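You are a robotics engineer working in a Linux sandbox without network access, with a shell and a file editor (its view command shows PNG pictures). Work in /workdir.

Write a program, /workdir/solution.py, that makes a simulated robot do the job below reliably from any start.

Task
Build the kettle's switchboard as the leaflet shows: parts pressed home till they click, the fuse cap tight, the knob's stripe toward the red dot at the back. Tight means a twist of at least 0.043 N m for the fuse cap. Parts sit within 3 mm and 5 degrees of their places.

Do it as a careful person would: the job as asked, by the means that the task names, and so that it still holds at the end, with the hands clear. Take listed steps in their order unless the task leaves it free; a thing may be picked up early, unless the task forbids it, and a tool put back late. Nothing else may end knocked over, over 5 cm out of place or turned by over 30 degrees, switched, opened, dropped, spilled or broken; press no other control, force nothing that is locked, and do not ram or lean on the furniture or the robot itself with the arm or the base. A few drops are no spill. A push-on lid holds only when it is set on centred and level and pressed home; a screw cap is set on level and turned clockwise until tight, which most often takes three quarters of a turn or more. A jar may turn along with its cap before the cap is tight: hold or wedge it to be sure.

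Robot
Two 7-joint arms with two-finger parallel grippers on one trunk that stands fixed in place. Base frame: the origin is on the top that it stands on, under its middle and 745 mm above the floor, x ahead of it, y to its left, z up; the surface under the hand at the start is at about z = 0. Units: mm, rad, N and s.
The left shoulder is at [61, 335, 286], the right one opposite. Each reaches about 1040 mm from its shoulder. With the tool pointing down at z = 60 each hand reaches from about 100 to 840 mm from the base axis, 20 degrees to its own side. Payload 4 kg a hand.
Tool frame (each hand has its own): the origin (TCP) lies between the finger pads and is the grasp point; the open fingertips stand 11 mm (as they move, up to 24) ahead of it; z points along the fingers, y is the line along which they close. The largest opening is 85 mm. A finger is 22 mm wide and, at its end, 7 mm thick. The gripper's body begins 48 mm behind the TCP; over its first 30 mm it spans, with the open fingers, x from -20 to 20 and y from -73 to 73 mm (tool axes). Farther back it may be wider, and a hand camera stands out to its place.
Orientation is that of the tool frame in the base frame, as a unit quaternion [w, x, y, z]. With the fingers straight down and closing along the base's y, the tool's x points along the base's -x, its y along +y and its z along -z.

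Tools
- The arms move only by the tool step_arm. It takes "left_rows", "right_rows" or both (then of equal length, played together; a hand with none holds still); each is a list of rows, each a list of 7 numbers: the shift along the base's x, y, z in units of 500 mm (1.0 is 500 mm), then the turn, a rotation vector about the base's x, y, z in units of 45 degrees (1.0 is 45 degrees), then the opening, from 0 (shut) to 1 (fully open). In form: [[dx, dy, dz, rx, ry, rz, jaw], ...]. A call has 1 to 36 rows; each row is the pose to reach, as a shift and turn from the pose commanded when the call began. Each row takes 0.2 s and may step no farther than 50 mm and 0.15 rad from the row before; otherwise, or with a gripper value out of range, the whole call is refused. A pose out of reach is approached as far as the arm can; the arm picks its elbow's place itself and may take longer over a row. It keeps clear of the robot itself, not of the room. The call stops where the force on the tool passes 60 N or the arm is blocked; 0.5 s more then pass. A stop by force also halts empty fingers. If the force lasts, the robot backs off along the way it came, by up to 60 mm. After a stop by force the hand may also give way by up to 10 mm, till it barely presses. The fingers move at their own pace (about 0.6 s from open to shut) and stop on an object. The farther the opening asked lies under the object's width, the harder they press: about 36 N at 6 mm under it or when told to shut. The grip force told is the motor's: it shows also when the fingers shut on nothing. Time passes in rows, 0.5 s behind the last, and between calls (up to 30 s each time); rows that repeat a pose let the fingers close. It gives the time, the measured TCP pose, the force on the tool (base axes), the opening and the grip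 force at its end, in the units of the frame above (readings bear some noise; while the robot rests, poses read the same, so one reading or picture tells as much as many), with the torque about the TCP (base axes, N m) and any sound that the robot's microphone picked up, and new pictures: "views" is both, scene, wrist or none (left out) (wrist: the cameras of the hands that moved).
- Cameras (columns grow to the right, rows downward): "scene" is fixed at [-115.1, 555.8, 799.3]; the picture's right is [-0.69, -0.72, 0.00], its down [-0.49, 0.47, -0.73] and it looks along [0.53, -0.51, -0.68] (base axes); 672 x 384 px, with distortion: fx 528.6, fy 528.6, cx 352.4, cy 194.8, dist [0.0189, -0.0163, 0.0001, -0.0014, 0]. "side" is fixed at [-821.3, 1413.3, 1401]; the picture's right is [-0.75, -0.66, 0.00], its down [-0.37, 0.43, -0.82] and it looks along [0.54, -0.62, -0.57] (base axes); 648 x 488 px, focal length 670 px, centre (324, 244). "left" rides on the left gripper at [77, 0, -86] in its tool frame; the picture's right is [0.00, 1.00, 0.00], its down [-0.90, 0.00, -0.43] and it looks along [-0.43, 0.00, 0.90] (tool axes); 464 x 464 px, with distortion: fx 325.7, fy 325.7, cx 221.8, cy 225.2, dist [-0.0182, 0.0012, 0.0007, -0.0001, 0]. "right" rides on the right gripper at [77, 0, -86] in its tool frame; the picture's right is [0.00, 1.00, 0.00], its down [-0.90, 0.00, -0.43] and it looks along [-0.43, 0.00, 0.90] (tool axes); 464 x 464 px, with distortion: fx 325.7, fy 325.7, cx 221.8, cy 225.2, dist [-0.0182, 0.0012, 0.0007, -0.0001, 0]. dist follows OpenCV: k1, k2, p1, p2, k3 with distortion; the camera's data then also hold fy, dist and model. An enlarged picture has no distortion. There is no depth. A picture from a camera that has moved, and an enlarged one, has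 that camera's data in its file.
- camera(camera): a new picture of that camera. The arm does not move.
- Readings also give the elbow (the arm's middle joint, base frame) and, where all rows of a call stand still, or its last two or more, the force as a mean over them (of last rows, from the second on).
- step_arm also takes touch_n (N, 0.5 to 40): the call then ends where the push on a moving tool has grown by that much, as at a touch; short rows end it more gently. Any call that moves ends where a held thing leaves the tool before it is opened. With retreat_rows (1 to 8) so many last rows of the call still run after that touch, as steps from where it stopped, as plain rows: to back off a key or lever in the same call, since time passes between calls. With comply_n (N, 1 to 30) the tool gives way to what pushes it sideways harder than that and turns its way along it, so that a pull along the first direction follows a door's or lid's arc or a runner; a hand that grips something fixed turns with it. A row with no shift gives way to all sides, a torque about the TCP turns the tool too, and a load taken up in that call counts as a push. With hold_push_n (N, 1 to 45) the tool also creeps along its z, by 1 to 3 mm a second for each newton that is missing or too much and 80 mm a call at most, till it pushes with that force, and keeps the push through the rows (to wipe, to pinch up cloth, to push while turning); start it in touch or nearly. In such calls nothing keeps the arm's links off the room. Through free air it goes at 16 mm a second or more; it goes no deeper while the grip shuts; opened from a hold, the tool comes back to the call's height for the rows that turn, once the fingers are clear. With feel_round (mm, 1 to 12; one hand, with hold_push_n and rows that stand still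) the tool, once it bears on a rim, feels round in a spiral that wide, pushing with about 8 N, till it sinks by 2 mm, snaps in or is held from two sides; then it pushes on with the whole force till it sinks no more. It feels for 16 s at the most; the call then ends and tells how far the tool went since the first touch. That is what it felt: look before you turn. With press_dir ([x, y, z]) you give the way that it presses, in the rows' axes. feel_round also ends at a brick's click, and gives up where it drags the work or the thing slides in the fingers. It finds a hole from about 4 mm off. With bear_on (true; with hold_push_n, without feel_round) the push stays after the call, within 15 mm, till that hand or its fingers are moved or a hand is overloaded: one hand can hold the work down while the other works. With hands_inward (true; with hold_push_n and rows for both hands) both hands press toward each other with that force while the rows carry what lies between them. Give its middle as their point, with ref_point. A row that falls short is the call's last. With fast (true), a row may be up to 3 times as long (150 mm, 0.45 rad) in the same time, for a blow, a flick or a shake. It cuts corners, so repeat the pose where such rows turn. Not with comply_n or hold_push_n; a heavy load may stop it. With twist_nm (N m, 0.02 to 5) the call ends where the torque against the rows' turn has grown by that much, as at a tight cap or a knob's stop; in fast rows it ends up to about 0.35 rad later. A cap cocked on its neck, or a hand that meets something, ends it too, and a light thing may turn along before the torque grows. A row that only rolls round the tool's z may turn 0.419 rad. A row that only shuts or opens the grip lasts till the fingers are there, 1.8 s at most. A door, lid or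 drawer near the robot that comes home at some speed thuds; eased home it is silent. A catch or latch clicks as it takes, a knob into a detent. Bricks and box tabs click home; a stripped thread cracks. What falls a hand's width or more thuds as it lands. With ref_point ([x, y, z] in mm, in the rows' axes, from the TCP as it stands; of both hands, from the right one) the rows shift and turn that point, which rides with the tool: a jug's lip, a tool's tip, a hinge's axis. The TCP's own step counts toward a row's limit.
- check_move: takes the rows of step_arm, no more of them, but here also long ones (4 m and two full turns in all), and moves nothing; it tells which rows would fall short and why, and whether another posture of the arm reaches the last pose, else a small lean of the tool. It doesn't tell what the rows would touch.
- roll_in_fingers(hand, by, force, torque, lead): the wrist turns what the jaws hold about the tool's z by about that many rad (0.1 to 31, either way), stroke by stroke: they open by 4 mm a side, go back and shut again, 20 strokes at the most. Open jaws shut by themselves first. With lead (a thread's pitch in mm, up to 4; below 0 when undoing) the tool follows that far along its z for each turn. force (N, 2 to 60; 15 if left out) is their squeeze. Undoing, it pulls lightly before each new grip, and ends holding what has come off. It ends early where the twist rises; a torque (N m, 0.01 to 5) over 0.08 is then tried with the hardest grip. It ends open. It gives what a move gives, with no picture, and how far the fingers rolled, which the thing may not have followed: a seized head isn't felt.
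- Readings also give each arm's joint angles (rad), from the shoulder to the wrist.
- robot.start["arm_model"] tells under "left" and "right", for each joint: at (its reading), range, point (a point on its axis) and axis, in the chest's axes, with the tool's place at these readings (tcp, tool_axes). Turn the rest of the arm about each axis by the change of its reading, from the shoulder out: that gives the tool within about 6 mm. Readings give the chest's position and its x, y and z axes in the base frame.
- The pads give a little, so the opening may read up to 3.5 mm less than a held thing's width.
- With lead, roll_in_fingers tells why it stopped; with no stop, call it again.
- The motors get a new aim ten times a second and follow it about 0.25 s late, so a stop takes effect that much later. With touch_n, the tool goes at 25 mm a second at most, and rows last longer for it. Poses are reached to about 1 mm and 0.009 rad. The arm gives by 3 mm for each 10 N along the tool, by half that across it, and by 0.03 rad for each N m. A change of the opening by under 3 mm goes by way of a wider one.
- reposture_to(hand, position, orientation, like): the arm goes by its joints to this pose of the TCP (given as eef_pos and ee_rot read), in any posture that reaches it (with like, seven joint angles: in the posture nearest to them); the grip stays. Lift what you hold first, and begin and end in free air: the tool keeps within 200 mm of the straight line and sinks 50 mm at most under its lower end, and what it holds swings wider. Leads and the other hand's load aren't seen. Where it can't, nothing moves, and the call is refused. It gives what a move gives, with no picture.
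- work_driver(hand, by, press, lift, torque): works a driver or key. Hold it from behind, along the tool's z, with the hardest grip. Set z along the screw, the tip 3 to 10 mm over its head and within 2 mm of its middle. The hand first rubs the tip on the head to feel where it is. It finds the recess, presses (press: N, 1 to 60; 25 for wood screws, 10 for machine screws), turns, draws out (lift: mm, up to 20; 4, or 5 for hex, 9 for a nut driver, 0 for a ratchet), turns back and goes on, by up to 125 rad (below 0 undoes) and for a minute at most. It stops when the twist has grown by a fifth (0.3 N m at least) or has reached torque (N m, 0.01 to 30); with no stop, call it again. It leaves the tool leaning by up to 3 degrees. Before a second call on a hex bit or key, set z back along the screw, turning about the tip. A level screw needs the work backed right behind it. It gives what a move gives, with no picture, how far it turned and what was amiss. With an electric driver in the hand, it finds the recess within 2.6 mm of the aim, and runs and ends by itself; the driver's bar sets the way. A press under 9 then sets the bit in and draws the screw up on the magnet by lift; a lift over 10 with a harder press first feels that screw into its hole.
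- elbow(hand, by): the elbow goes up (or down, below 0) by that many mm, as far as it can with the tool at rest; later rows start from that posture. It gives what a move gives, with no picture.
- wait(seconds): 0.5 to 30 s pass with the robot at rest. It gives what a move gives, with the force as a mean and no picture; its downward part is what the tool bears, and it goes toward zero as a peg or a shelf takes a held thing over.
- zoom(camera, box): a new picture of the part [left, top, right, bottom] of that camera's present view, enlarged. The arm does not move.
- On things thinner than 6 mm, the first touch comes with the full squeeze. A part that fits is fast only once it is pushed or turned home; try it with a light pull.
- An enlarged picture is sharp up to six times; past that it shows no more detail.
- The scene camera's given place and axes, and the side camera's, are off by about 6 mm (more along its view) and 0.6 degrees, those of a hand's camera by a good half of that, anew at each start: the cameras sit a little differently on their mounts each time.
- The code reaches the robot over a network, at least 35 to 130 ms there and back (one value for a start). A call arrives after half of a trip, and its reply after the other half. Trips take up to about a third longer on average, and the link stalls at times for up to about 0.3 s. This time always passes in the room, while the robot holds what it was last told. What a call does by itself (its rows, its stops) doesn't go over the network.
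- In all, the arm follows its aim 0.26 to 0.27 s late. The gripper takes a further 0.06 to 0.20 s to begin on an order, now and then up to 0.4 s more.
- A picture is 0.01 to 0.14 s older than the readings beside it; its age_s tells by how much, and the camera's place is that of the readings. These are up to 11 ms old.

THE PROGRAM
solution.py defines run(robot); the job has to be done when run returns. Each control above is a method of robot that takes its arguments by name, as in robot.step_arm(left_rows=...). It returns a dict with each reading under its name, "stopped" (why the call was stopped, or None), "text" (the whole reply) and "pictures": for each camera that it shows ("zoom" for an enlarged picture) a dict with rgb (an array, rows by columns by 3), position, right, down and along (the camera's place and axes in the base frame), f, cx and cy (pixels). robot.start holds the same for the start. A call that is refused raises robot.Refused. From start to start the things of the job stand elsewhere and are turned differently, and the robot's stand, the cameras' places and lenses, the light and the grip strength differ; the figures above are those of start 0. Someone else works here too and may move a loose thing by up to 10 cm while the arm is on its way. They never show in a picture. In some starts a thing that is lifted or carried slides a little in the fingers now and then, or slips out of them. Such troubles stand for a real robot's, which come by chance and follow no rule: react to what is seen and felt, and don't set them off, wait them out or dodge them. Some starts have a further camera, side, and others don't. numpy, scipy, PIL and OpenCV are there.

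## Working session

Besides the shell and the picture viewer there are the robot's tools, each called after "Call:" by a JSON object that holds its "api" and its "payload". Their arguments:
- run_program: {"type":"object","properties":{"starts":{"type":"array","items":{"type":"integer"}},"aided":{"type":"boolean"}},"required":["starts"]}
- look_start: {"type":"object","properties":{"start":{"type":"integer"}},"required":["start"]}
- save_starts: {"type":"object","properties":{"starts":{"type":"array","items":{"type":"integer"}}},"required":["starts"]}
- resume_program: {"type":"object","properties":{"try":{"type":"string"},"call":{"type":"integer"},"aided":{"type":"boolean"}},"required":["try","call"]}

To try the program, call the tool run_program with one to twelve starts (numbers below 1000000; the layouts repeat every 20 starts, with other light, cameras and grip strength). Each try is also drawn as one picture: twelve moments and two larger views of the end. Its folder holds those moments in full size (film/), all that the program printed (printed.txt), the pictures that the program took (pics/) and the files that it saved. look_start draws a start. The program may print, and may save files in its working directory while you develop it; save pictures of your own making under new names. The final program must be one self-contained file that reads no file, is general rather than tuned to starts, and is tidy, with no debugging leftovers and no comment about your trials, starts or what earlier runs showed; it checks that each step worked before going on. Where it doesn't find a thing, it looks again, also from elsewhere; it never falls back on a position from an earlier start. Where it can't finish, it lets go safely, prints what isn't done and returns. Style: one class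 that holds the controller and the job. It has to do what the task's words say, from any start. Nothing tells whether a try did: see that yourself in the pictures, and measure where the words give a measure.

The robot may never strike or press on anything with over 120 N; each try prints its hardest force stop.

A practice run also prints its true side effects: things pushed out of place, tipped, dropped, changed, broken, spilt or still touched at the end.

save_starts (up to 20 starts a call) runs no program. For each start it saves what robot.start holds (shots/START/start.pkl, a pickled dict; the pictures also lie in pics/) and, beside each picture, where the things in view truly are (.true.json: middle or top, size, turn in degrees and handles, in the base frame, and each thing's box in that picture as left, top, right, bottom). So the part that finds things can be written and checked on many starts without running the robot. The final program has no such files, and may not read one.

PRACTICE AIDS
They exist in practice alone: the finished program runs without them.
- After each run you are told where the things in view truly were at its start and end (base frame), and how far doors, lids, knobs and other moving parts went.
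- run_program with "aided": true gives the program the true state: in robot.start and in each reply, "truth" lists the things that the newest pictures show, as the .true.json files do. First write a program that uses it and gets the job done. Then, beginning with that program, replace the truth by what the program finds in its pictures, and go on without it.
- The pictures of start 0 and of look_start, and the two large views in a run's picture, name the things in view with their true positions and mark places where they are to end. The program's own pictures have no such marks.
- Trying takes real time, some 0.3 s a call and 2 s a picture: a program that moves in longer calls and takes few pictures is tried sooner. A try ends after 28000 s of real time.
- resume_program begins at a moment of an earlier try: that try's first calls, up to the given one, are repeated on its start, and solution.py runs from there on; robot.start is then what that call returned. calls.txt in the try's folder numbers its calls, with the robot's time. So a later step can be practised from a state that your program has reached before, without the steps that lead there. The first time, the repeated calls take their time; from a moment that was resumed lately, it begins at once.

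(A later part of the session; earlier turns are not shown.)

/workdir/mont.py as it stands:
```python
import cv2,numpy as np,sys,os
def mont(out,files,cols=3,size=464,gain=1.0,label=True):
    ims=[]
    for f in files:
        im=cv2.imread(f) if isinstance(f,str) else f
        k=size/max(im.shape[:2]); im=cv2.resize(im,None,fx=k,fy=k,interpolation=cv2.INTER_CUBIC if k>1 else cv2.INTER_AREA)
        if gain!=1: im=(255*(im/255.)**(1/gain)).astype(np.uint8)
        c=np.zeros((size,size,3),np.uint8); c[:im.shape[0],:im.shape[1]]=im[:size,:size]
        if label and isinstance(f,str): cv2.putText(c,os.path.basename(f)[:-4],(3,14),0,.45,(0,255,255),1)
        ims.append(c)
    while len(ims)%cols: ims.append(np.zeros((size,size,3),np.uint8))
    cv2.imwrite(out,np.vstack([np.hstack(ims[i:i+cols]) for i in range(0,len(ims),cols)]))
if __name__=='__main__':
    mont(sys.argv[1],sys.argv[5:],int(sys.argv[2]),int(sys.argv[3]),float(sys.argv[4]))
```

View /workdir/runs/046_start66/film.png

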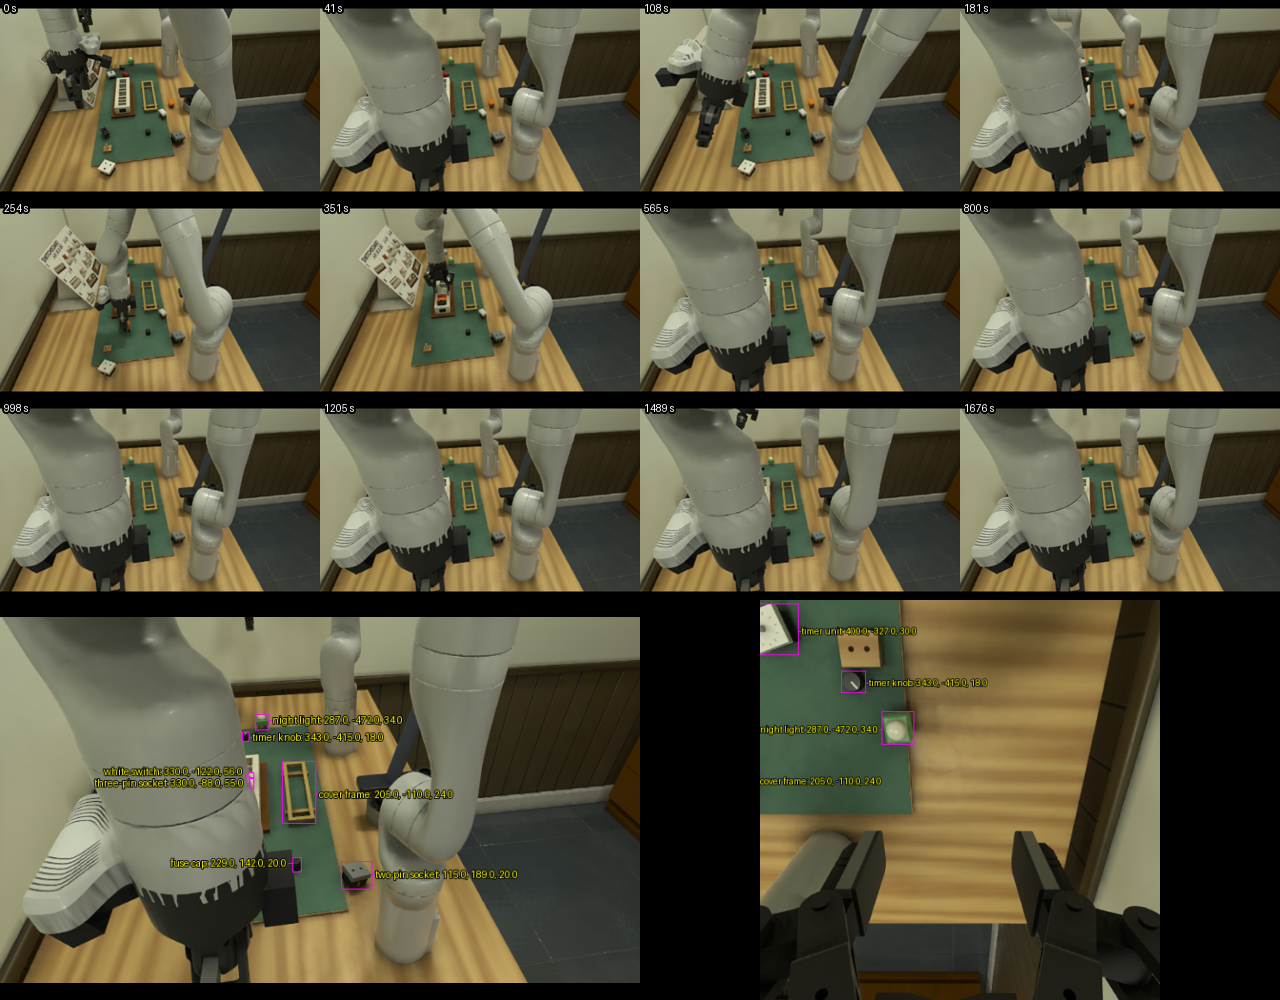

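```bash
cd /workdir && ls runs/046_start66/pics | sed -n 1,12p; grep -n "" runs/046_start66/calls.txt | awk '{print $1,$2,$4}' | sed -n 205,300p | tr '\n' ';'; echo; cat dbg.py | head -80; cat st.py | head -60
```

```text
000_left.json
000_left.png
000_right.json
000_right.png
000_scene.json
000_scene.png
000_side.json
000_side.png
013_zoom.json
013_zoom.png
020_zoom.json
020_zoom.png
205:205 300.8 step_arm;206:206 304.0 step_arm;207:207 304.1 zoom;208:208 306.2 step_arm;209:209 308.4 step_arm;210:210 308.5 zoom;211:211 308.7 zoom;212:212 310.0 step_arm;213:213 311.8 step_arm;214:214 312.9 step_arm;215:215 313.0 zoom;216:216 313.1 zoom;217:217 314.4 step_arm;218:218 316.9 step_arm;219:219 318.3 step_arm;220:220 319.8 step_arm;221:221 320.8 step_arm;222:222 324.2 step_arm;223:223 325.6 step_arm;224:224 326.6 step_arm;225:225 327.7 step_arm;226:226 327.8 zoom;227:227 328.0 zoom;228:228 332.0 step_arm;229:229 332.1 zoom;230:230 333.6 step_arm;231:231 336.6 step_arm;232:232 338.1 step_arm;233:233 339.6 step_arm;234:234 342.7 step_arm;235:235 342.8 zoom;236:236 344.1 step_arm;237:237 346.3 step_arm;238:238 346.4 zoom;239:239 346.6 zoom;240:240 347.8 step_arm;241:241 350.3 step_arm;242:242 351.3 step_arm;243:243 352.6 step_arm;244:244 353.6 step_arm;245:245 357.2 step_arm;246:246 358.6 step_arm;247:247 359.7 step_arm;248:248 360.7 step_arm;249:249 360.8 zoom;250:250 361.0 zoom;251:251 366.2 step_arm;252:252 366.3 zoom;253:253 367.4 step_arm;254:254 370.5 step_arm;255:255 372.0 step_arm;256:256 373.4 step_arm;257:257 377.7 step_arm;258:258 377.8 zoom;259:259 379.1 step_arm;260:260 381.3 step_arm;261:261 381.4 zoom;262:262 381.5 zoom;263:263 382.9 step_arm;264:264 384.9 step_arm;265:265 386.5 step_arm;266:266 388.2 step_arm;267:267 389.4 step_arm;268:268 390.5 step_arm;269:269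 393.9 step_arm;270:270 395.4 step_arm;271:271 396.5 step_arm;272:272 397.6 step_arm;273:273 397.7 zoom;274:274 397.8 zoom;275:275 404.2 step_arm;276:276 409.8 step_arm;277:277 412.4 step_arm;278:278 412.5 zoom;279:279 414.2 step_arm;280:280 419.2 step_arm;281:281 421.8 step_arm;282:282 425.3 step_arm;283:283 427.5 step_arm;284:284 427.7 zoom;285:285 427.8 zoom;286:286 428.0 zoom;287:287 430.1 step_arm;288:288 430.2 zoom;289:289 430.4 zoom;290:290 436.1 step_arm;291:291 441.8 step_arm;292:292 443.6 step_arm;293:293 443.8 zoom;294:294 446.2 step_arm;295:295 451.1 step_arm;296:296 452.9 step_arm;297:297 455.7 step_arm;298:298 455.8 zoom;299:299 455.9 zoom;300:300 456.1 zoom;
import sys,pickle,glob,time
src=''.join(open(f).read()+'\n\n' for f in sorted(glob.glob('/workdir/src/[a-x]*.py')))+''.join(open(f).read() for f in sorted(glob.glob('/workdir/src/y*.py')))
open('/workdir/lib.py','w').write(src)
sys.path.insert(0,'/workdir')
from lib import *
from mont import mont
np.set_printoptions(precision=3,suppress=True,linewidth=170)
def overlay(view,items,k=2,gain=1.3,label=None):
    im=cv2.resize((255*(view.tone[:,:,::-1]/255.)**(1/gain)).astype(np.uint8),None,fx=k,fy=k,interpolation=cv2.INTER_CUBIC)
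    for shape,T in items:
        idx,rim=seen_edges(shape,T,view)
        uv,_=project(view,apply(T,shape.points[idx]))
        for p in uv: cv2.circle(im,(int(((p[0]+.5)*k-.5)*16),int(((p[1]+.5)*k-.5)*16)),int(8*k+8),(255,0,255),-1,cv2.LINE_AA,4)
    if label: cv2.putText(im,label,(4,int(28*k)),0,.9*k,(0,255,255),int(2*k))
    return im
def records(run):
    out=[]
    for name in sorted(glob.glob(f'/workdir/runs/{run}/views*.pkl')):
        with open(name,'rb') as f:
            while True:
                try: x=pickle.load(f)
                except (EOFError,pickle.UnpicklingError): break
                out+=x if isinstance(x,list) else [x]
    return out
def view_of(e,mount=None,pixels=None):
    v=make_view(e['pic'],e['hand'],e['tcp'],e['mount'] if mount is None else mount[e['hand']],pixels or e.get('pixels'))
    v.robot_depth=cv2.resize(e['depth'],tuple(v.size.tolist()),interpolation=cv2.INTER_NEAREST).astype(np.float32); v.e=e
    return v
def truths(R):
    d={}
    for e in R:
        for t in e['truth'] or []: d.setdefault(t['name'],t)
    return d
DATA=[22,24,27,28,30,31,32,33,34,35,37,39]
def mats(R):
    m={}
    for e in R[:8]:
        if m.get(e['hand']) is None: m[e['hand']]=mat_colour(view_of(e))
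    return m
def shaded(e,m):
    v=view_of(e); read_shades(v,m[e['hand']]); return v
from dbg import *
import lib,re
def state(run,R,v):
    s=int(run.split('start')[1]); st=pickle.load(open(f'/workdir/shots/{s%20}/start.pkl','rb'))
    b=Builder(SimpleNamespace(start=st,Refused=ValueError))
    l=[x for x in open(f'/workdir/runs/{run}/log.txt') if x.startswith('>> survey')][0]
    P=[shift(*eval(a))@turn(EZ,float(y)) for a,y in re.findall(r'(\[.*?\]) tilt \S+ yaw (\S+)',l)]
    e=R[v]; b.board,b.leaflet=P[0],P[2]; b.case=e['case']; b.loose=dict(e['loose']); b.built=list(e['built'])
    b.reply=dict(st)
    for h in HANDS: put(b,h,PARKED[h])
    return b
def put(b,h,T,q=None):
    q=best_postures(b.arms[h],T)[0][0] if q is None else solve_joints(b.arms[h],T[None],np.array(q)[None],0)[0][0]
    x,y,z,w=Rotation.from_matrix(T[:3,:3]).as_quat()
    b.reply.update({h+'_eef_pos':T[:3,3].tolist(),h+'_ee_rot':[w,x,y,z],h+'_joint angles':q.tolist()}); b.aim[h]=T
def _p(T): return f"{np.round(T[:3,3]).tolist()} tilt {tilt(T):.0f} yaw {np.degrees(np.arctan2(T[1,0],T[0,0])):.0f}"
```

```bash
cd /workdir && cat src/c2_find.py
```

```text
# ---------------------------------------------------------------- finding things by their colours and edges

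# Each colour is a few lumps: their share, then the means and the spreads of log red / green, log green / blue
# and log brightness, against the mat's.
PALETTE = {
    "black": ((.35, .28, -.14, -.15, .03, .04, .35), (.25, .09, .07, -1.45, .1, .08, .3),
              (.2, .5, .32, -1.15, .08, .13, .28), (.2, .28, -.01, -1.05, .08, .07, .4)),
    "white": ((.7, .28, -.13, .95, .03, .04, .16), (.15, .29, -.07, .65, .03, .04, .2),
              (.15, .3, 0, .05, .07, .07, .45)),
    "grey": ((.8, .255, -.16, .5, .025, .035, .2), (.2, .26, -.05, -.35, .08, .07, .4)),
    "red": ((.4, 1.37, -.03, -.14, .12, .05, .2), (.3, 1.05, -.12, .27, .15, .04, .2),
            (.2, 1.4, .14, -.75, .25, .1, .25), (.1, .65, -.16, .65, .2, .04, .2)),
    "orange": ((.4, .78, .64, .17, .06, .17, .3), (.4, .85, 1.17, 0, .05, .33, .3),
               (.15, .64, .25, .55, .07, .14, .15), (.05, .4, -.1, .9, .1, .1, .15)),
    "green": ((.45, -.11, .32, .2, .04, .06, .22), (.35, -.09, .4, -.26, .09, .07, .25),
              (.2, 0, .2, .36, .07, .08, .28)),
    "steel": ((.5, .31, 0, 0, .05, .06, .35), (.4, .29, -.08, .5, .04, .05, .35),
              (.1, .15, 0, .1, .08, .05, .3)),
    "gold": ((.45, .43, .38, .43, .025, .08, .18), (.25, .39, .22, .6, .025, .09, .18),
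             (.2, .42, .53, -.5, .07, .15, .25), (.1, .31, .03, .7, .05, .2, .4)),
    "brown": ((.4, .65, .4, -.7, .04, .09, .33), (.35, .59, .23, -.4, .05, .08, .25),
              (.25, .48, .03, .06, .06, .08, .26)),
    "mat": ((.85, 0, 0, 0, .03, .03, .18), (.15, .01, .03, -.42, .035, .035, .2)),
    "wood": ((.45, .49, .25, .33, .03, .05, .16), (.35, .46, .19, .52, .03, .06, .16),
             (.15, .52, .3, .05, .035, .045, .24), (.05, .53, .32, -.35, .04, .05, .2),
             (.04, .15, .08, .05, .08, .04, .25), (.04, .33, .15, .15, .08, .05, .3))}
SHADES = (np.arange(-0.4, 1.9, 0.02), np.arange(-0.5, 1.7, 0.025), np.arange(-2.0, 1.5, 0.1))
VIEW_DIRECTIONS = spread_directions(150)
ORIENTATIONS = np.array([turn(EZ, yaw) @ leaning(up, EZ) for up in (EZ, -EZ, EX, -EX, EY, -EY, *spread_directions(60))
                         for yaw in range(0, 360, 18)])


def colour_table():
    """How well each colour explains each shade, from 0 to 1; and how surely the shade is that of a part."""
    density = np.zeros((len(COLOURS), *map(len, SHADES)), np.float32)
    for colour, lumps in PALETTE.items():
        for share, *lump in lumps:
            bells = [np.exp(-0.5 * ((axis - mean) / spread) ** 2) / spread
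                     for axis, mean, spread in zip(SHADES, lump, lump[3:])]
            density[COLOURS.index(colour)] += share * np.einsum("i,j,k->ijk", *bells)
    density = density.reshape(len(COLOURS), -1)
    parts, ground = density[:COLOURS.index("gold")].max(0), density[COLOURS.index("mat"):].max(0)
    fits = (density + 0.01) / (density + 0.03 + np.maximum(0.03 * density.max(0), 0.4 * (ground - density)))
    mat, wood = fits[COLOURS.index("mat")].copy(), fits[COLOURS.index("wood")]
    fits[COLOURS.index("mat")], fits[COLOURS.index("print")] = (1 + mat - wood) / 2, 0.8 - 0.8 * np.maximum(mat, wood)
    fits[COLOURS.index("any")] = 0.6
    return fits, parts / (parts + 3 * ground + 0.1)


FITS, FOREGROUND = colour_table()


def mat_colour(view):
    pixels = view.tone[view.robot_depth > 500]
    red, green, blue = pixels.T
    pixels = pixels[(green > 1.04 * red) & (green > 1.1 * blue) & (green > 25)]
    return np.median(pixels, 0) if len(pixels) > 8000 else None


def read_shades(view, mat):
    logs = np.log(view.tone + 6) - np.log(mat + 6).astype(np.float32)
    features = (logs[..., 0] - logs[..., 1], logs[..., 1] - logs[..., 2], logs.mean(2))
    cells = [np.round((feature - axis[0]) / (axis[1] - axis[0])).astype(int) for feature, axis in zip(features, SHADES)]
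    view.shade = np.ravel_multi_index(cells, [*map(len, SHADES)], mode="clip").astype(np.int32)
    view.unexplained, view.slants = view.robot_depth > 5000, None


def edge_nearness(view):
    """For each of six slants how near each pixel is to an edge of that slant, from 0 to 255."""
    if view.slants is None:
        coarse = min(1.0, 1.8 * view.T[2, 3] / view.f)
        root = np.sqrt(cv2.resize(view.tone, None, fx=coarse, fy=coarse, interpolation=cv2.INTER_AREA) + 6)
        right, down = cv2.Sobel(root, -1, 1, 0), cv2.Sobel(root, -1, 0, 1)
        slopes = [np.linalg.norm(right * np.cos(a) + down * np.sin(a), axis=2)
                  for a in np.arange(6, dtype=np.float32) * np.pi / 6]
        sharp = [np.maximum(0, slopes[k - 3] - 1.5 * slopes[k]) ** 2 for k in range(6)]
        view.slants = np.uint8([cv2.resize(cv2.GaussianBlur(255 * s / (s + 4), (0, 0), 1.2), view.size) for s in sharp])
    return view.slants


def silhouette(view, points, grow):
    """The pixels that a convex solid, grown by so many mm, covers."""
    mask = np.zeros(view.shade.shape, np.uint8)
    pixels, depth = project(view, points)
    hull = cv2.convexHull(np.clip(np.round(pixels), -2e4, 2e4).astype(np.int32))
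    cv2.fillConvexPoly(mask, hull, 1)
    cv2.polylines(mask, [hull], True, 1, int(np.clip(2 * grow * view.f / np.median(depth), 1, 80)))
    return mask > 0


def explain(view, things, grow=2.5):
    """Mark the pixels that the robot and the known things (by name: shape and pose) account for."""
    view.unexplained = view.robot_depth > 5000
    for name, (shape, T) in things.items():
        if in_picture(view, project(view, apply(T, shape.points))[0], -60).any() or name in ("case", "leaflet"):
            pieces = {"leaflet": [(LEAFLET_ROOM, "any")],
                      "board": [piece for piece in shape.solids if piece[1] == "any"],
                      "case": shape.solids + [(points, "any") for points, _, _ in shape.marks]}.get(name, shape.solids)
            for points, colour in pieces:
                covered = silhouette(view, apply(T, points), grow)
                if name == "case" and colour != "any":
                    covered[covered] = FITS[COLOURS.index(colour)][view.shade[covered]] > 0.2
                view.unexplained &= ~covered


def find_spots(view, board, level=20.0):
    """Patches in a part's colours that nothing known explains: their place, size and area in each colour."""
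    scale = view.f / np.linalg.norm(on_level(view, view.size / 2, level) - view.T[:3, 3])
    brush = np.ones((max(3, 2 * int(1.5 * scale) + 1),) * 2, np.uint8)
    mask = ((FOREGROUND[view.shade] > 0.5) & view.unexplained).astype(np.uint8)
    mask = cv2.morphologyEx(cv2.morphologyEx(mask, cv2.MORPH_OPEN, brush), cv2.MORPH_CLOSE, brush)
    count, labels = cv2.connectedComponents(mask)
    rim = cv2.dilate(np.pad(view.robot_depth < 5000, 1, constant_values=True).astype(np.uint8), brush)[1:-1, 1:-1]
    spots = []
    for label in range(1, count):
        rows, columns = np.nonzero(labels == label)
        places = on_level(view, np.c_[columns, rows], level)
        middle = on_level(view, (columns.mean(), rows.mean()), level)
        pixel_area = (project(view, middle)[1] / view.f) ** 2
        size = 2 * np.linalg.norm(places - middle, axis=1).max()
        on_board = apply(inverse(board), middle)[:2]
        is_on_table = (TABLE_TOP[0] < on_board).all() and (on_board < TABLE_TOP[1]).all()
        if len(rows) * pixel_area > 50 and size < 190 and is_on_table:
            areas = (FITS[:, view.shade[rows, columns]] > 0.6).sum(1) * pixel_area
            spots.append(SimpleNamespace(point=middle, size=size, view=view, area=len(rows) * pixel_area, areas=areas,
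                                         ray=unit(middle - view.T[:3, 3]), whole=not rim[rows, columns].any()))
    return spots


def height_map(things):
    """The height of whatever lies under a place, in cells of 3 mm."""
    heights = np.zeros((500, 700), np.float32)
    solids = [apply(T, points) for name, (shape, T) in things.items() if name != "leaflet"
              for points, _ in shape.solids]
    for points in sorted(solids, key=lambda points: points[:, 2].max()):
        hull = cv2.convexHull(np.round(points[:, 1::-1] / 3 + (350, 100)).astype(np.int32))
        cv2.fillConvexPoly(heights, hull, float(points[:, 2].max()))
    return heights


def height_under(heights, points):
    cells = np.clip(np.round(points[..., :2] / 3 + (100, 350)).astype(int), 0, np.array(heights.shape) - 1)
    return heights[cells[..., 0], cells[..., 1]]


def lift_needed(shape, poses, heights):
    """How far each of the poses has to rise to rest on what lies under it."""
    points = np.vstack([shape.corners[::1 + len(shape.corners) // 40], shape.skin[::1 + len(shape.skin) // 60]])
    world = points @ poses[:, :3, :3].transpose(0, 2, 1) + poses[:, None, :3, 3]
    return (height_under(heights, world) - world[..., 2]).max(1)


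def facing(shape, poses, view):
    """The poses in the camera's axes, and for each the direction from which the camera sees the shape."""
    if shape.skin_shown is None:
        eyes = shape.middle + 400 * VIEW_DIRECTIONS
        shape.skin_shown = np.array([~hidden(shape.skin, eye, shape.planes) for eye in eyes])
        shape.edges_shown = np.array([np.bincount(*facing_edges(shape, eye), len(shape.points)) for eye in eyes])
    local = (inverse(view.T) @ poses).astype(np.float32)
    return local, unit(-np.einsum("nij,ni->nj", local[:, :3, :3], local[:, :3, 3]) - shape.middle)


def sighted(view, local, points, weights):
    """For rows of poses and weighted points: pose and point numbers, places, pixel rows and columns, and weights."""
    which, index = np.nonzero(weights)
    places = (points.astype(np.float32) @ local[:, :3, :3].transpose(0, 2, 1) + local[:, None, :3, 3])[which, index]
    column, row = (np.float32(view.centre + 0.5) + view.f * places[:, :2] / np.maximum(places[:, 2:], 1)).astype(int).T
    inside = (column >= 0) & (column < view.size[0]) & (row >= 0) & (row < view.size[1])
    row, column = row * inside, column * inside
    return which, index, places, row, column, weights[which, index] * (inside & view.unexplained[row, column])


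def colour_scores(shape, poses, views, samples):
    """For each pose the area that shows the right colour less the area that does not, and the area looked at."""
    step = max(1, len(shape.skin) // (2 * samples))
    score, looked_at = np.zeros((2, len(poses)))
    for view in views:
        local, towards = facing(shape, poses, view)
        shown = shape.skin_shown[:, ::step][(towards @ VIEW_DIRECTIONS.T).argmax(1)]
        weights = np.maximum(0, towards @ shape.normals[::step].T) * shown * shape.area[::step] * step
        which, index, places, row, column, area = sighted(view, local, shape.skin[::step], weights)
        area *= (view.T[2, 3] / np.maximum(places[:, 2], 50)) ** 2
        agreement = 2 * FITS[shape.colour[::step][index], view.shade[row, column]] - 1
        score += np.bincount(which, area * agreement, len(poses))
        looked_at += np.bincount(which, area, len(poses))
    return score, looked_at


def rough_scores(shape, poses, views, samples):
    """For each pose how well colours and edges fit."""
    if len(poses) > 600:
        return np.concatenate([rough_scores(shape, half, views, samples) for half in np.array_split(poses, 2)])
    step = max(1, len(shape.points) // (4 * samples))
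    score = colour_scores(shape, poses, views, samples)[0]
    for view in views:
        local, towards = facing(shape, poses, view)
        weights = (shape.edges_shown * shape.length)[:, ::step][(towards @ VIEW_DIRECTIONS.T).argmax(1)] * step
        which, index, places, row, column, length = sighted(view, local, shape.points[::step], weights)
        along = (shape.tangents[::step].astype(np.float32) @ local[:, :3, :3].transpose(0, 2, 1))[which, index]
        right, down = (along[:, :2] - places[:, :2] * along[:, 2:] / np.maximum(places[:, 2:], 1)).T
        nearness = edge_nearness(view)[np.round(np.arctan2(down, right) * 6 / np.pi).astype(int) % 6, row, column]
        score += np.bincount(which, length * np.hypot(right, down) * 14 * (nearness / 255 - 0.15), len(poses))
    return score


def climb(shape, poses, views, steps, settle, samples):
    """Shake the poses by the given (keep, tries, turn, shift) steps and keep for each what scores best."""
    random = np.random.default_rng(0)
    scores = rough_scores(shape, poses, views, samples)
    for keep, tries, turn_by, shift_by in steps:
        poses = poses[np.argsort(-scores)[:keep]]
        shaken = np.repeat(poses, tries, 0)
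        noise = random.normal(size=(len(shaken), 6)) * np.r_[np.radians(turn_by), shift_by]
        noise[::tries] = 0
        middles = shaken[:, :3, :3] @ shape.middle + shaken[:, :3, 3] + noise[:, 3:]
        shaken[:, :3, :3] = Rotation.from_rotvec(noise[:, :3]).as_matrix() @ shaken[:, :3, :3]
        shaken[:, :3, 3] = middles - shaken[:, :3, :3] @ shape.middle
        shaken = settle(shaken)
        table = rough_scores(shape, shaken, views, samples).reshape(-1, tries)
        poses, scores = shaken[np.arange(len(table)) * tries + table.argmax(1)], table.max(1)
    return poses[np.argsort(-scores)]


def find_level(shape, guess, spread, views, screens=()):
    """A large thing that stands level within (mm, mm, degrees) of a guess: its pose and how well its edges fit."""
    offsets = np.random.default_rng(0).uniform(-1, 1, (600, 3)) * spread
    poses = np.array([guess] + [shift(x, y) @ guess @ turn(EZ, yaw) for x, y, yaw in offsets])
    steps = [(keep, 12, (0, 0, size / 4), (size, size, 0))
             for keep, size in ((20, 16), (10, 10), (6, 6), (4, 4), (3, 3), (3, 2))]
    poses = climb(shape, poses, views, steps, lambda poses: poses, 1000)
    return best_fit(shape, [*poses[1:], *around(poses[0], 6)], views, (12, 7, 4, 3, 2, 1.5), LEVEL, screens)


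def surroundings(things):
    """What a part may rest on and hide behind."""
    screens = [moved_planes(T, shape.planes[1:] if shape is BOARD else shape.planes) for shape, T in things.values()]
    return SimpleNamespace(heights=height_map(things), screens=sum(screens, []))


def judge(part, T, views, scene):
    """How well a part in this pose agrees with the views. The fuse, all glass and mirror, has no colour to go by."""
    colour, area = (float(value[0]) for value in colour_scores(part.shape, T[None], views, 1000))
    support, length = edge_support(part.shape, T, views, 0.5, scene.screens)
    share = 0.35 if part is FUSE else colour / (area + 1e-6)
    return SimpleNamespace(part=part, T=T, support=support, colour=share, score=colour + 12 * length * (support - 0.2),
                           plausible=support > max(0.36, 0.9 - share) and length > 0.6 * part.shape.size.max())


def follow_stripe(part, T, views, screens):
    """The pose of a part, for the knob turned about its axis to where the stripe's own edges point."""
    if part is not KNOB:
        return T
    stripe = fit_pose(STRIPE, T, views, (1.2, 0.8, 0.6, 0.4, 0.4), LEVEL, screens, T[:3, :3])
    return pose(stripe[:3, :3], T[:3, 3]) if edge_support(STRIPE, stripe, views, 0.3, screens)[0] > 0.6 else T


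def lookalikes(part, T):
    """Poses in which the part has much the same outline."""
    turns = [turn(EZ, angle) for angle in (range(0, 360, 20) if part.is_round else (0, 90, 180, 270))]
    if part.folds != 1:
        turns = turns[:1 if part.is_round else 2]
    if part.shape.solids[-1][1] == "black":
        turns += [turn(EY, 180) @ R for R in turns]
    return [T @ about(part.shape.middle, R) for R in turns]


def frame_soles():
    """The frame's underside: whole, and as it bears when it is around the modules or one of its bars is on them."""
    sole = FRAME.shape.points[FRAME.shape.points[:, 2] < 0.1]
    x, y, _ = sole.T
    rim = (np.abs(x) > 122) | (np.abs(y) > 29)
    return [sole, *(sole[rim | bar] for bar in (False, x > 112, x < -112, y > 20, y < -20))]


def lay_frame(T, heights, sole):
    """The pose in which the frame, laid down at T, comes to rest with this sole on what is under it."""
    flat = shift(*T[:2, 3]) @ turn(EZ, heading(T))
    under = height_under(heights, apply(flat, sole))
    z, along, across = linprog((1, 0, 0), -np.c_[np.ones(len(sole)), sole[:, :2]], -under, bounds=(None, None)).x
    return shift(z=z) @ flat @ leaning(EZ, unit((-along, -across, 1)))


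def refine_frame(T, views, scene, reaches, doubt=0.8):
    """Fit the frame's edges as it rests on what is under it, unless a free fit is much the better."""
    def fit(guess, reaches, stiffness):
        return fit_pose(FRAME.shape, guess, views, reaches, stiffness, scene.screens)

    rests, fits = [], []
    for sole in frame_soles():
        rest = lay_frame(T, scene.heights, sole)
        if not any(np.allclose(rest, other, atol=0.01) for other in rests):
            rests.append(rest)
            rest = lay_frame(fit(rest, reaches[:3], LEVEL), scene.heights, sole)
            fits.append(judge(FRAME, fit(rest, reaches[2:], LEVEL), views, scene))
    laid = best_of(fits)
    free = best_of(judge(FRAME, fit(guess, reaches, RESTING), views, scene) for guess in (T, laid.T))
    return laid if laid.score > doubt * free.score else free


def lay_fuse(found, views, scene):
    """The fuse as lying flat on what is under it, unless the fit that leans or floats is much the better."""
    length, ends = FUSE.shape.size[2], apply(found.T, np.outer((0, 1), FUSE.shape.size * EZ))
    level = height_under(scene.heights, ends).min() + FUSE.shape.size[0] / 2
    foot, head = on_level(views[0], project(views[0], ends)[0], level)
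    flat = spun_like(shift(*(foot + head) / 2) @ leaning(EZ, unit(head - foot)), found.T)
    poses = np.array([fit_pose(FUSE.shape, flat @ shift(z=along - length / 2), views, (2.5, 1.5, 1, 0.7), LEVEL,
                               scene.screens) for along in range(-6, 7, 3)])
    fits = [judge(FUSE, T, views, scene) for T in poses[np.abs(lift_needed(FUSE.shape, poses, scene.heights)) < 1]]
    return best_of([fit for fit in fits if fit.score > 0.8 * found.score] or [found])


def refine(part, T, views, scene, reaches=(4, 2.5, 1.5, 1, 0.7)):
    """Fit a lying or standing part's edges; one that stands about upright is set right on what is under it."""
    if part is FRAME:
        return refine_frame(T, views, scene, reaches)
    if part is FUSE and tilt(T) > 100:  # its ends are alike
        T = T @ about(part.shape.middle, turn(EY, 180))
    found = judge(part, fit_pose(part.shape, T, views, reaches, RESTING, scene.screens), views, scene)
    if part is FUSE and tilt(found.T) > 25:
        return lay_fuse(found, views, scene)
    standing = found.T if tilt(found.T) < 14 else T
    if tilt(standing) < 14:
        middle = apply(standing, part.shape.middle)
        upright = about(middle, leaning(standing[:3, 2], EZ)) @ standing
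        lifts = [*height_under(scene.heights, middle + ring(10, 0, sides=4)) - upright[2, 3],
                 *lift_needed(part.shape, upright[None], scene.heights), *[T[2, 3] - upright[2, 3]] * (tilt(T) < 0.01)]
        lift, ray = min(lifts, key=abs), middle - views[0].T[:3, 3]
        if abs(lift) < 7:
            upright = shift(*ray * lift / min(ray[2], -50)) @ upright
            level = judge(part, fit_pose(part.shape, upright, views, reaches[1:], LEVEL, scene.screens), views, scene)
            if level.score > (0.75 if tilt(found.T) < 7 else 0.94) * found.score:
                return level
    return found


def group_spots(spots):
    """For each thing the two or three clearest patches that show it from different places."""
    groups = []
    for spot in sorted(spots, key=lambda spot: (not spot.whole, -spot.area)):
        group = min(groups, key=lambda group: np.linalg.norm(group[0].point - spot.point), default=None)
        if group is None or np.linalg.norm(group[0].point - spot.point) > max(20, 0.45 * group[0].size):
            groups.append([spot])
        elif spot.whole == group[0].whole and all(gap(spot.view.T, other.view.T)[0] > 20 for other in group):
            group.append(spot)
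    return [group[:3] for group in groups]


def rough_poses(part, spots, heights):
    """Poses in which the part's colours cover the patches well, no two leaning alike, and the best score."""
    shape, views = part.shape, [spot.view for spot in spots[:2]]
    ups = ORIENTATIONS[:, 2, :3]
    distinct = (ups[:, 0] > -0.01) & ((np.abs(ups[:, 1]) < 0.3) | (not part.is_round))
    poses = ORIENTATIONS[(part.folds == 1) | distinct].copy()

    def settle(poses):
        poses[:, 2, 3] += lift_needed(shape, poses, heights)
        return poses

    poses[:, :3, 3] = spots[0].point - poses[:, :3, :3] @ shape.middle
    poses[:, :3, 3] += lift_needed(shape, poses, heights)[:, None] * spots[0].ray / spots[0].ray[2]
    wide = max(4.0, (spots[0].size - np.linalg.norm(shape.size)) / 2)
    steps = [(120, 6, 4, wide), (60, 8, 5, 3), (30, 12, 4, 2), (16, 16, 3, 1.2), (8, 24, 2, 0.7)]
    tumbling = [(keep, tries, (a, a, a), (d, d, 0)) for keep, tries, a, d in steps]
    spinning = [(keep // 4, 2 * tries, (0, 0, a), (d, d, 0)) for keep, tries, a, d in steps]
    free = climb(shape, settle(poses), views, tumbling, settle, 100)
    standing = climb(shape, poses[:20], views, spinning, settle, 100)
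    guesses = []
    for T in free:
        if len(guesses) < 3 and all(angle_between(T[2, :3], other[2, :3]) > 15 for other in guesses):
            guesses.append(T)
    guesses = np.array([*guesses, standing[0]])
    scores = rough_scores(shape, guesses, views, 200)
    return guesses[scores > 0.7 * scores.max()], scores.max()


def best_of(fits):
    return max(fits, key=lambda fit: fit.score)


def best_lookalike(found, views, scene):
    part = found.part
    poses = sorted(lookalikes(part, found.T)[1:], key=lambda T: -judge(part, T, views, scene).score)[:2]
    return best_of([found, *(refine(part, T, views, scene, (3, 2, 1.2, 0.7)) for T in poses)])


def same_footprint(first, second):
    return first is not second and np.allclose(first.shape.size[:2], second.shape.size[:2], atol=7)


def line_up(found, views, scene):
    """Copies of the views, each shifted by the few mm that make it agree with the others about a part's place."""
    places = [best_fit(found.part.shape, around(found.T, 2), [view], (4, 2.5, 1.5, 1), SLIDING, scene.screens)[0]
              for view in views]
    return [SimpleNamespace(**{**vars(view), "T": shift(*(found.T - T)[:3, 3]) @ view.T})
            for view, T in zip(views, places)]


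def recognise(names, spots, scene):
    """For each of the named parts that these patches could be, its best fit."""
    views = [spot.view for spot in spots]
    rough = {name: rough_poses(PARTS[name], spots, scene.heights) for name in names if could_be(PARTS[name], spots)}
    enough = max([0.2 * spots[0].area, *(0.6 * score for _, score in rough.values())])
    fits = {name: best_of(refine(PARTS[name], T, views, scene) for T in guesses)
            for name, (guesses, score) in rough.items() if score > enough}
    if fits and len(views) > 1:
        views = line_up(best_of(fits.values()), views, scene)
        fits = {name: best_of(refine(fit.part, T, views, scene) for T in (fit.T, *rough[name][0]))
                for name, fit in fits.items()}
    leader = fits and best_of(fits.values())
    for name, fit in fits.items():
        if same_footprint(fit.part, leader.part):
            fit = best_of([fit, refine(fit.part, leader.T, views, scene)])
        fits[name] = best_lookalike(fit, views, scene)
    return fits


def could_be(part, spots):
    """Whether the patches show enough of the part's main colour."""
    colour = "green" if part.name == "night light" else part.shape.solids[-1 if part.is_round else 1][1]
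    return any(spot.areas[COLOURS.index(colour)] > min(0.15 * spot.area, 200) for spot in spots)


def identify(names, spots, scene, is_credible):
    """Share the named parts out among the patches: the fits that are credible, by name."""
    fits = [recognise(names, group, scene) for group in group_spots(spots)]
    scores = np.array([[fit[name].score if name in fit and is_credible(fit[name]) else 0 for name in names]
                       for fit in fits])
    pairs = zip(*linear_sum_assignment(scores, maximize=True)) if fits else ()
    return {names[k]: fits[i][names[k]] for i, k in pairs if scores[i, k] > 0.8 * scores[i].max()}


def find_frame(near, views, scene):
    """The cover frame, wherever it lies around a place."""
    def settle(poses):
        poses[:, 2, 3] += lift_needed(FRAME.shape, poses, scene.heights)
        return poses

    offsets = np.random.default_rng(0).uniform(-1, 1, (4000, 3)) * (150, 150, 90)
    poses = np.array([near] + [shift(x, y) @ near @ turn(EZ, yaw) for x, y, yaw in offsets])
    steps = [(keep, 12, (size / 3, size / 3, size / 3), (size, size, 0))
             for keep, size in ((80, 12), (40, 8), (20, 5), (10, 3), (5, 2))]
    poses = climb(FRAME.shape, settle(poses), views, steps, settle, 200)
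    found = best_of(refine_frame(T, views, scene, (8, 5, 3, 2, 1.2), 0.5) for T in (near, *poses[:3]))
    return refine_frame(found.T, views, scene, (5, 3, 2, 1.5, 1.2), 0.5)


def find_on_case(part, case, views, scene):
    """The best fit of a part that lies anywhere on top of the case."""
    guesses = []
    for x in range(-120, 121, 30):
        point, size = apply(case, (x, 0, 15)), np.linalg.norm(part.shape.size) + 24
        spots = [SimpleNamespace(point=point, size=size, view=view, ray=unit(point - view.T[:3, 3])) for view in views]
        guesses += list(rough_poses(part, spots, scene.heights)[0])
    guesses = np.array(guesses)[np.argsort(-rough_scores(part.shape, np.array(guesses), views, 200))[:8]]
    return best_lookalike(best_of(refine(part, T, views, scene) for T in guesses), views, scene)


def find_caught(part, seat, views, scene):
    """The best fit of a part that is caught, leaning, in or over its seat."""
    guesses = np.array([shift(z=height) @ seat @ about(part.shape.middle, turn(axis, angle))
                        for height in (6, 13, 20) for axis in (EX, EY) for angle in (-45, -30, -15, 15, 30, 45)])
    steps = [(keep, 20, (size, size, size), (size / 2, size / 2, size / 3))
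             for keep, size in ((36, 8), (16, 6), (8, 4), (5, 2))]
    guesses = climb(part.shape, guesses, views, steps, lambda poses: poses, 200)
    return best_of(refine(part, T, views, scene) for T in guesses)


def fit_in_hand(held, tool, views, screens):
    """The pose of a held part, and whether it has slid or swung between the finger pads."""
    shape, pad = held.part.shape, np.array([0, 0, tip_depth(held.width) - 4])

    def slipped(along, down, angle):
        return tool @ about(pad, shift(along, 0, down) @ turn(EY, angle)) @ held.T

    def fit(guess, reaches, swing, slide, sink):
        stiffness = (8, swing, 0.2 if held.part.is_round else 8, slide, 0.02, sink)
        T = fit_pose(shape, guess, views, reaches, stiffness, screens, tool[:3, :3])
        slip = inverse(tool) @ T @ inverse(held.T)
        along, _, down = apply(slip, pad) - pad
        doubt = 0.012 * abs(along) + 0.005 * max(down, -4 * down) + 0.2 * abs(rotvec(slip)[1])
        return SimpleNamespace(T=T, score=edge_support(shape, T, views, 0.4, screens, upright=0.3)[0] - doubt)

    slips = itertools.product(range(-10, 11, 2), range(-4, 13, 2), range(-30, 31, 5))
    far = np.array([slipped(*slip) for slip in slips])
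    guesses = [*far[np.argsort(-rough_scores(shape, far, views, 150))[:2]],
               *(slipped(0, down, angle) for down in (0, 2.5, 5, 7.5) for angle in (-5, 0, 5))]
    firm = fit(tool @ held.T, (2, 1.2, 0.8, 0.6, 0.5), *((8, 0.02, 3) if held.sure else (0.5, 0.02, 0.7)))
    loose = best_of(fit(guess, (1.5, 1, 0.7, 0.5), 0.3, 0.3, 0.1) for guess in guesses)
    has_slipped = loose.score > firm.score + 0.06
    return follow_stripe(held.part, loose.T if has_slipped else firm.T, views, screens), has_slipped
```

```bash
cd /workdir && cat mont.py; ls runs/046_start66/pics | grep png | awk -F_ '$1>=270 && $1<=345' | tr '\n' ' '; cat runs/046_start66/pics/278_zoom.json; cat src/c1_pictures.py
```

```text
import cv2,numpy as np,sys,os
def mont(out,files,cols=3,size=464,gain=1.0,label=True):
    ims=[]
    for f in files:
        im=cv2.imread(f) if isinstance(f,str) else f
        k=size/max(im.shape[:2]); im=cv2.resize(im,None,fx=k,fy=k,interpolation=cv2.INTER_CUBIC if k>1 else cv2.INTER_AREA)
        if gain!=1: im=(255*(im/255.)**(1/gain)).astype(np.uint8)
        c=np.zeros((size,size,3),np.uint8); c[:im.shape[0],:im.shape[1]]=im[:size,:size]
        if label and isinstance(f,str): cv2.putText(c,os.path.basename(f)[:-4],(3,14),0,.45,(0,255,255),1)
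        ims.append(c)
    while len(ims)%cols: ims.append(np.zeros((size,size,3),np.uint8))
    cv2.imwrite(out,np.vstack([np.hstack(ims[i:i+cols]) for i in range(0,len(ims),cols)]))
if __name__=='__main__':
    mont(sys.argv[1],sys.argv[5:],int(sys.argv[2]),int(sys.argv[3]),float(sys.argv[4]))
270_zoom.png 281_zoom.png 282_zoom.png 284_zoom.png 291_zoom.png 294_zoom.png 295_zoom.png 307_zoom.png 308_zoom.png 313_zoom.png 319_zoom.png 320_zoom.png 321_zoom.png 323_zoom.png 324_zoom.png 329_zoom.png 334_zoom.png 335_zoom.png 336_zoom.png 338_zoom.png 339_zoom.png 342_zoom.png 344_zoom.png 345_zoom.png # ---------------------------------------------------------------- pictures

def make_view(picture, hand, tcp, mount, pixels=None):
    """A hand camera's picture, reduced to so many pixels across, with the tool's pose and the camera's."""
    u, _, vt = np.linalg.svd(np.c_[picture["right"], picture["down"], picture["along"]])
    tool = pose(u @ vt @ CAMERA_IN_TOOL[:3, :3].T, tcp)
    tone = np.array(picture["rgb"], np.float32)
    scale = min(1.0, (pixels or np.inf) / tone.shape[1])
    tone = cv2.GaussianBlur(cv2.resize(tone, None, fx=scale, fy=scale, interpolation=cv2.INTER_AREA), (0, 0), 0.8)
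    return SimpleNamespace(tone=tone, hand=hand, tool=tool, T=tool @ mount, f=scale * float(picture["f"]),
                           centre=scale * (np.array([picture["cx"], picture["cy"]]) + 0.5) - 0.5,
                           size=np.array(tone.shape[1::-1]), robot_depth=np.full(tone.shape[:2], 1e4, np.float32))


def project(view, points):
    local = (np.asarray(points, float) - view.T[:3, 3]) @ view.T[:3, :3]
    depth = np.maximum(local[..., 2:], 1.0)
    return view.centre + view.f * local[..., :2] / depth, depth[..., 0]


def sight_lines(view, pixels):
    pixels = np.asarray(pixels, float)
    local = np.concatenate([(pixels - view.centre) / view.f, np.ones(pixels.shape[:-1] + (1,))], -1)
    return unit(local @ view.T[:3, :3].T)


def on_level(view, pixels, z):
    rays = sight_lines(view, pixels)
    return view.T[:3, 3] + rays * ((z - view.T[2, 3]) / np.minimum(rays[..., 2:], -0.05))


def in_picture(view, pixels, margin=2):
    return ((pixels >= margin) & (pixels <= view.size - 1 - margin)).all(-1)


def sample(image, pixels):
    grid = np.ascontiguousarray(pixels, np.float32).reshape(len(pixels), -1, 2)
    values = cv2.remap(image, grid, None, cv2.INTER_LINEAR, borderMode=cv2.BORDER_REPLICATE)
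    return values.reshape(pixels.shape[:-1] + image.shape[2:])


def mask_robot(view, spheres, margin):
    """Note for each pixel how near the camera the robot's own body is."""
    view.robot_depth[max(0, int(view.centre[1] + 0.58 * view.f)):] = 0
    local = (spheres[:, :3] - view.T[:3, 3]) @ view.T[:3, :3]
    for centre, radius in sorted(zip(local, spheres[:, 3] * 1.06 + margin), key=lambda item: -item[0][2]):
        distance = np.linalg.norm(centre)
        if distance > 1.2 * radius:
            side = unit(np.cross(centre, EX + 0.3 * EY))
            rim = centre + ring(2 * radius * distance / np.sqrt(distance ** 2 - radius ** 2), 0, sides=12)[:, :2] @ [
                side, np.cross(unit(centre), side)]
            if rim[:, 2].min() > 5:
                pixels = np.clip(view.centre + view.f * rim[:, :2] / rim[:, 2:], -2e4, 2e4)
                cv2.fillConvexPoly(view.robot_depth, np.round(pixels).astype(np.int32), float(centre[2] - radius))


def in_sight(view, points, screens=()):
    pixels, depth = project(view, points)
    column, row = np.clip(np.round(pixels), 0, view.size - 1).astype(int).T
    return (in_picture(view, pixels, 3) & (depth < view.robot_depth[row, column])
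            & ~hidden(points, view.T[:3, 3], screens, 0.0))


def facing_edges(shape, eye):
    """The edge samples that show from the eye (in the shape's axes), and how plain each should be."""
    rays = eye - shape.points
    first, second = (rays * shape.first).sum(1) > 0, (rays * shape.second).sum(1) > 0
    index = np.flatnonzero(np.where(shape.rounded, first ^ second, first | second))
    index = index[~hidden(shape.points[index], eye, shape.planes)]
    return index, np.where((first ^ second)[index] | shape.mark[index], 1.0, 0.4)


def seen_edges(shape, T, view, screens=()):
    index, plain = facing_edges(shape, apply(inverse(T), view.T[:3, 3]))
    keep = in_sight(view, apply(T, shape.points[index]), screens)
    return index[keep], plain[keep]


def match_edges(shape, T, view, index, reach):
    """Look across each predicted edge, up to reach mm, for the likeliest edge in the picture."""
    world = apply(T, shape.points[index])
    pixels, depth = project(view, world)
    along = project(view, world + 0.1 * shape.tangents[index] @ T[:3, :3].T)[0] - pixels
    scale = view.f / np.median(depth)
    weight = shape.length[index] * np.minimum(1, np.linalg.norm(along, axis=1) / (0.1 * scale))
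    along = unit(along)
    across = along[:, ::-1] * (-1, 1)
    span = int(np.ceil(reach * scale)) + 2
    steps = np.arange(-span - 1, span + 2)
    grid = (pixels[:, None, None] + steps[:, None, None] * across[:, None, None]
            + np.array([-1.5, 0, 1.5])[:, None] * along[:, None, None])
    tone = sample(view.tone, grid)
    profile = tone.mean(2)
    slope = np.linalg.norm(profile[:, 2:] - profile[:, :-2], axis=2) / 2
    drift = np.linalg.norm(tone[:, 1:-1, 2] - tone[:, 1:-1, 0], axis=2) / 3
    inner = slope[:, 1:-1]
    peak = (inner >= slope[:, :-2]) & (inner > slope[:, 2:]) & (drift[:, 1:-1] < 0.7 * inner)
    contrast = inner ** 2 * 64 / (profile[:, 2:-2].mean(2) + 6)
    strength = peak * contrast / (contrast + 25)
    best = (strength * np.exp(-0.5 * (steps[2:-2] / (0.6 * span)) ** 2)).argmax(1)
    rows = np.arange(len(best))
    before, at, after = (slope[rows, best + k] for k in range(3))
    offset = steps[2:-2][best] + np.clip(0.5 * (before - after) / np.minimum(before - 2 * at + after, -1e-6), -0.5, 0.5)
    return SimpleNamespace(world=world, pixels=pixels, across=across, offset=offset, depth=depth, scale=scale,
                           strength=strength[rows, best], weight=weight, index=index)


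FREE, RESTING = (0.02,) * 6, (0.15, 0.15, 0.15, 0.02, 0.02, 1.5)
LEVEL, SLIDING = (1e3, 1e3, 0.02, 0.02, 0.02, 1e3), (1e3, 1e3, 1e3, 0.02, 0.02, 1e3)


def fit_pose(shape, T, views, reaches=(3, 2, 1.2, 0.8, 0.5), stiffness=FREE, screens=(), axes=np.eye(3), start=None):
    """Move a shape till its edges lie on those in the views; stiffness holds back its turn and shift in these axes."""
    start = T if start is None else start
    spring = np.kron(np.eye(2), axes) * np.array(stiffness, float) * (20, 20, 20, 1, 1, 1)
    spring = spring @ spring.T
    for reach in reaches:
        middle = apply(T, shape.middle)
        slopes, errors, weights = [], [], []
        for view in views:
            index, plain = seen_edges(shape, T, view, screens)
            if len(index) > 2:
                m = match_edges(shape, T, view, index, reach)
                slant = ((m.pixels - view.centre) * m.across).sum(1) / view.f
                push = np.c_[m.across, -slant] @ view.T[:3, :3].T
                slopes.append(np.c_[np.cross(m.world - middle, push), push])
                errors.append(m.offset * m.depth / view.f)
                weights.append(m.strength * m.weight * np.sqrt(plain) * min(1, m.scale / 4))
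        if not slopes:
            break
        J, error, weight = np.vstack(slopes), np.concatenate(errors), np.concatenate(weights)
        gone = np.r_[rotvec(T[:3, :3] @ start[:3, :3].T), middle - apply(start, shape.middle)]
        step = np.zeros(6)
        for width in (0.6, 0.4, 0.25, 0.2):
            w = weight / (1 + ((error - J @ step) / (width * reach)) ** 2) ** 2
            step = np.linalg.solve(J.T @ (J * w[:, None]) + spring + np.diag((40, 40, 40, 0.1, 0.1, 0.1)),
                                   J.T @ (w * error) - spring @ gone)
        T = about(middle, twist(step)) @ T
    return T


def edge_support(shape, T, views, tolerance=0.35, screens=(), upright=1.0):
    """The share of the predicted edges that the views confirm, and their length; upright weighs the upright ones."""
    found = total = 0.0
    for view in views:
        index, plain = seen_edges(shape, T, view, screens)
        if len(index) > 2:
            m = match_edges(shape, T, view, index, tolerance)
            weight = m.weight * plain * (m.across ** 2 @ (upright, 1))
            found += (weight * m.strength * np.exp(-0.5 * (m.offset / max(tolerance * m.scale, 0.8)) ** 2)).sum()
            total += weight.sum()
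    return found / (total + 1e-6), total


def best_fit(shape, guesses, views, reaches, stiffness=FREE, screens=()):
    """Of the fits from several guesses the one that the views confirm best, and how well."""
    fits = [fit_pose(shape, T, views, reaches[:3], stiffness, screens) for T in guesses]
    T = max(fits, key=lambda T: edge_support(shape, T, views, reaches[2], screens)[0])
    T = fit_pose(shape, T, views, reaches[2:], stiffness, screens)
    return T, edge_support(shape, T, views, reaches[-1], screens)[0]


def around(T, step):
    return [shift(step * i, step * k) @ T for i, k in ((0, 0), (1, 1), (1, -1), (-1, 1), (-1, -1))]


def calibrate(views, mounts, case):
    """The cameras' mounts and the pose of the case that agree with all these views of it."""
    seen = []
    for view in views:
        T, support = best_fit(CASE, around(case, 5), [view], (8, 5, 3, 2, 1.2, 0.8, 0.6), (8, 8, 0.1, 0.02, 0.02, 0.1))
        index, plain = seen_edges(CASE, T, view)
        if support > 0.3 and len(index) > 100:
            seen.append((view, match_edges(CASE, T, view, index, 0.6), np.sqrt(plain)))

    def unpack(p):
        return ({hand: mounts[hand] @ twist(p[6 * i:6 * i + 6] / (100, 100, 100, 1, 1, 1))
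                 for i, hand in enumerate(HANDS)},
                case @ shift(*p[12:14]) @ turn(EZ, p[14]))

    def errors(p):
        new_mounts, new_case = unpack(p)
        parts = [0.02 * p]
        for view, m, plain in seen:
            moved = SimpleNamespace(T=view.tool @ new_mounts[view.hand], f=view.f, centre=view.centre)
            miss = ((project(moved, apply(new_case, CASE.points[m.index]))[0] - m.pixels) * m.across).sum(1) - m.offset
            parts.append(miss / m.scale * plain * np.sqrt(m.strength * m.weight / 3))
        return np.concatenate(parts)

    rough = least_squares(errors, np.zeros(15)).x
    return *unpack(least_squares(errors, rough, loss="soft_l1", f_scale=0.2).x), [view.hand for view, _, _ in seen]cat: runs/046_start66/pics/278_zoom.json: No such file or directory
```

```bash
cd /workdir && P=runs/046_start66/pics; python3 mont.py /tmp/m.png 6 250 1.3 $(ls $P/*_zoom.png | awk -F/ '{n=$NF+0} n>=270 && n<=345'); cat $P/282_zoom.json
```

```text
{"position": [329.9, -164.0, 207.7], "right": [-1.0, -0.003, -0.0015], "down": [-0.0034, 0.9027, 0.4303], "along": [0.0001, 0.4303, -0.9027], "f": 913.2, "cx": 224.2, "cy": 222.7, "age_s": 0.072}
```

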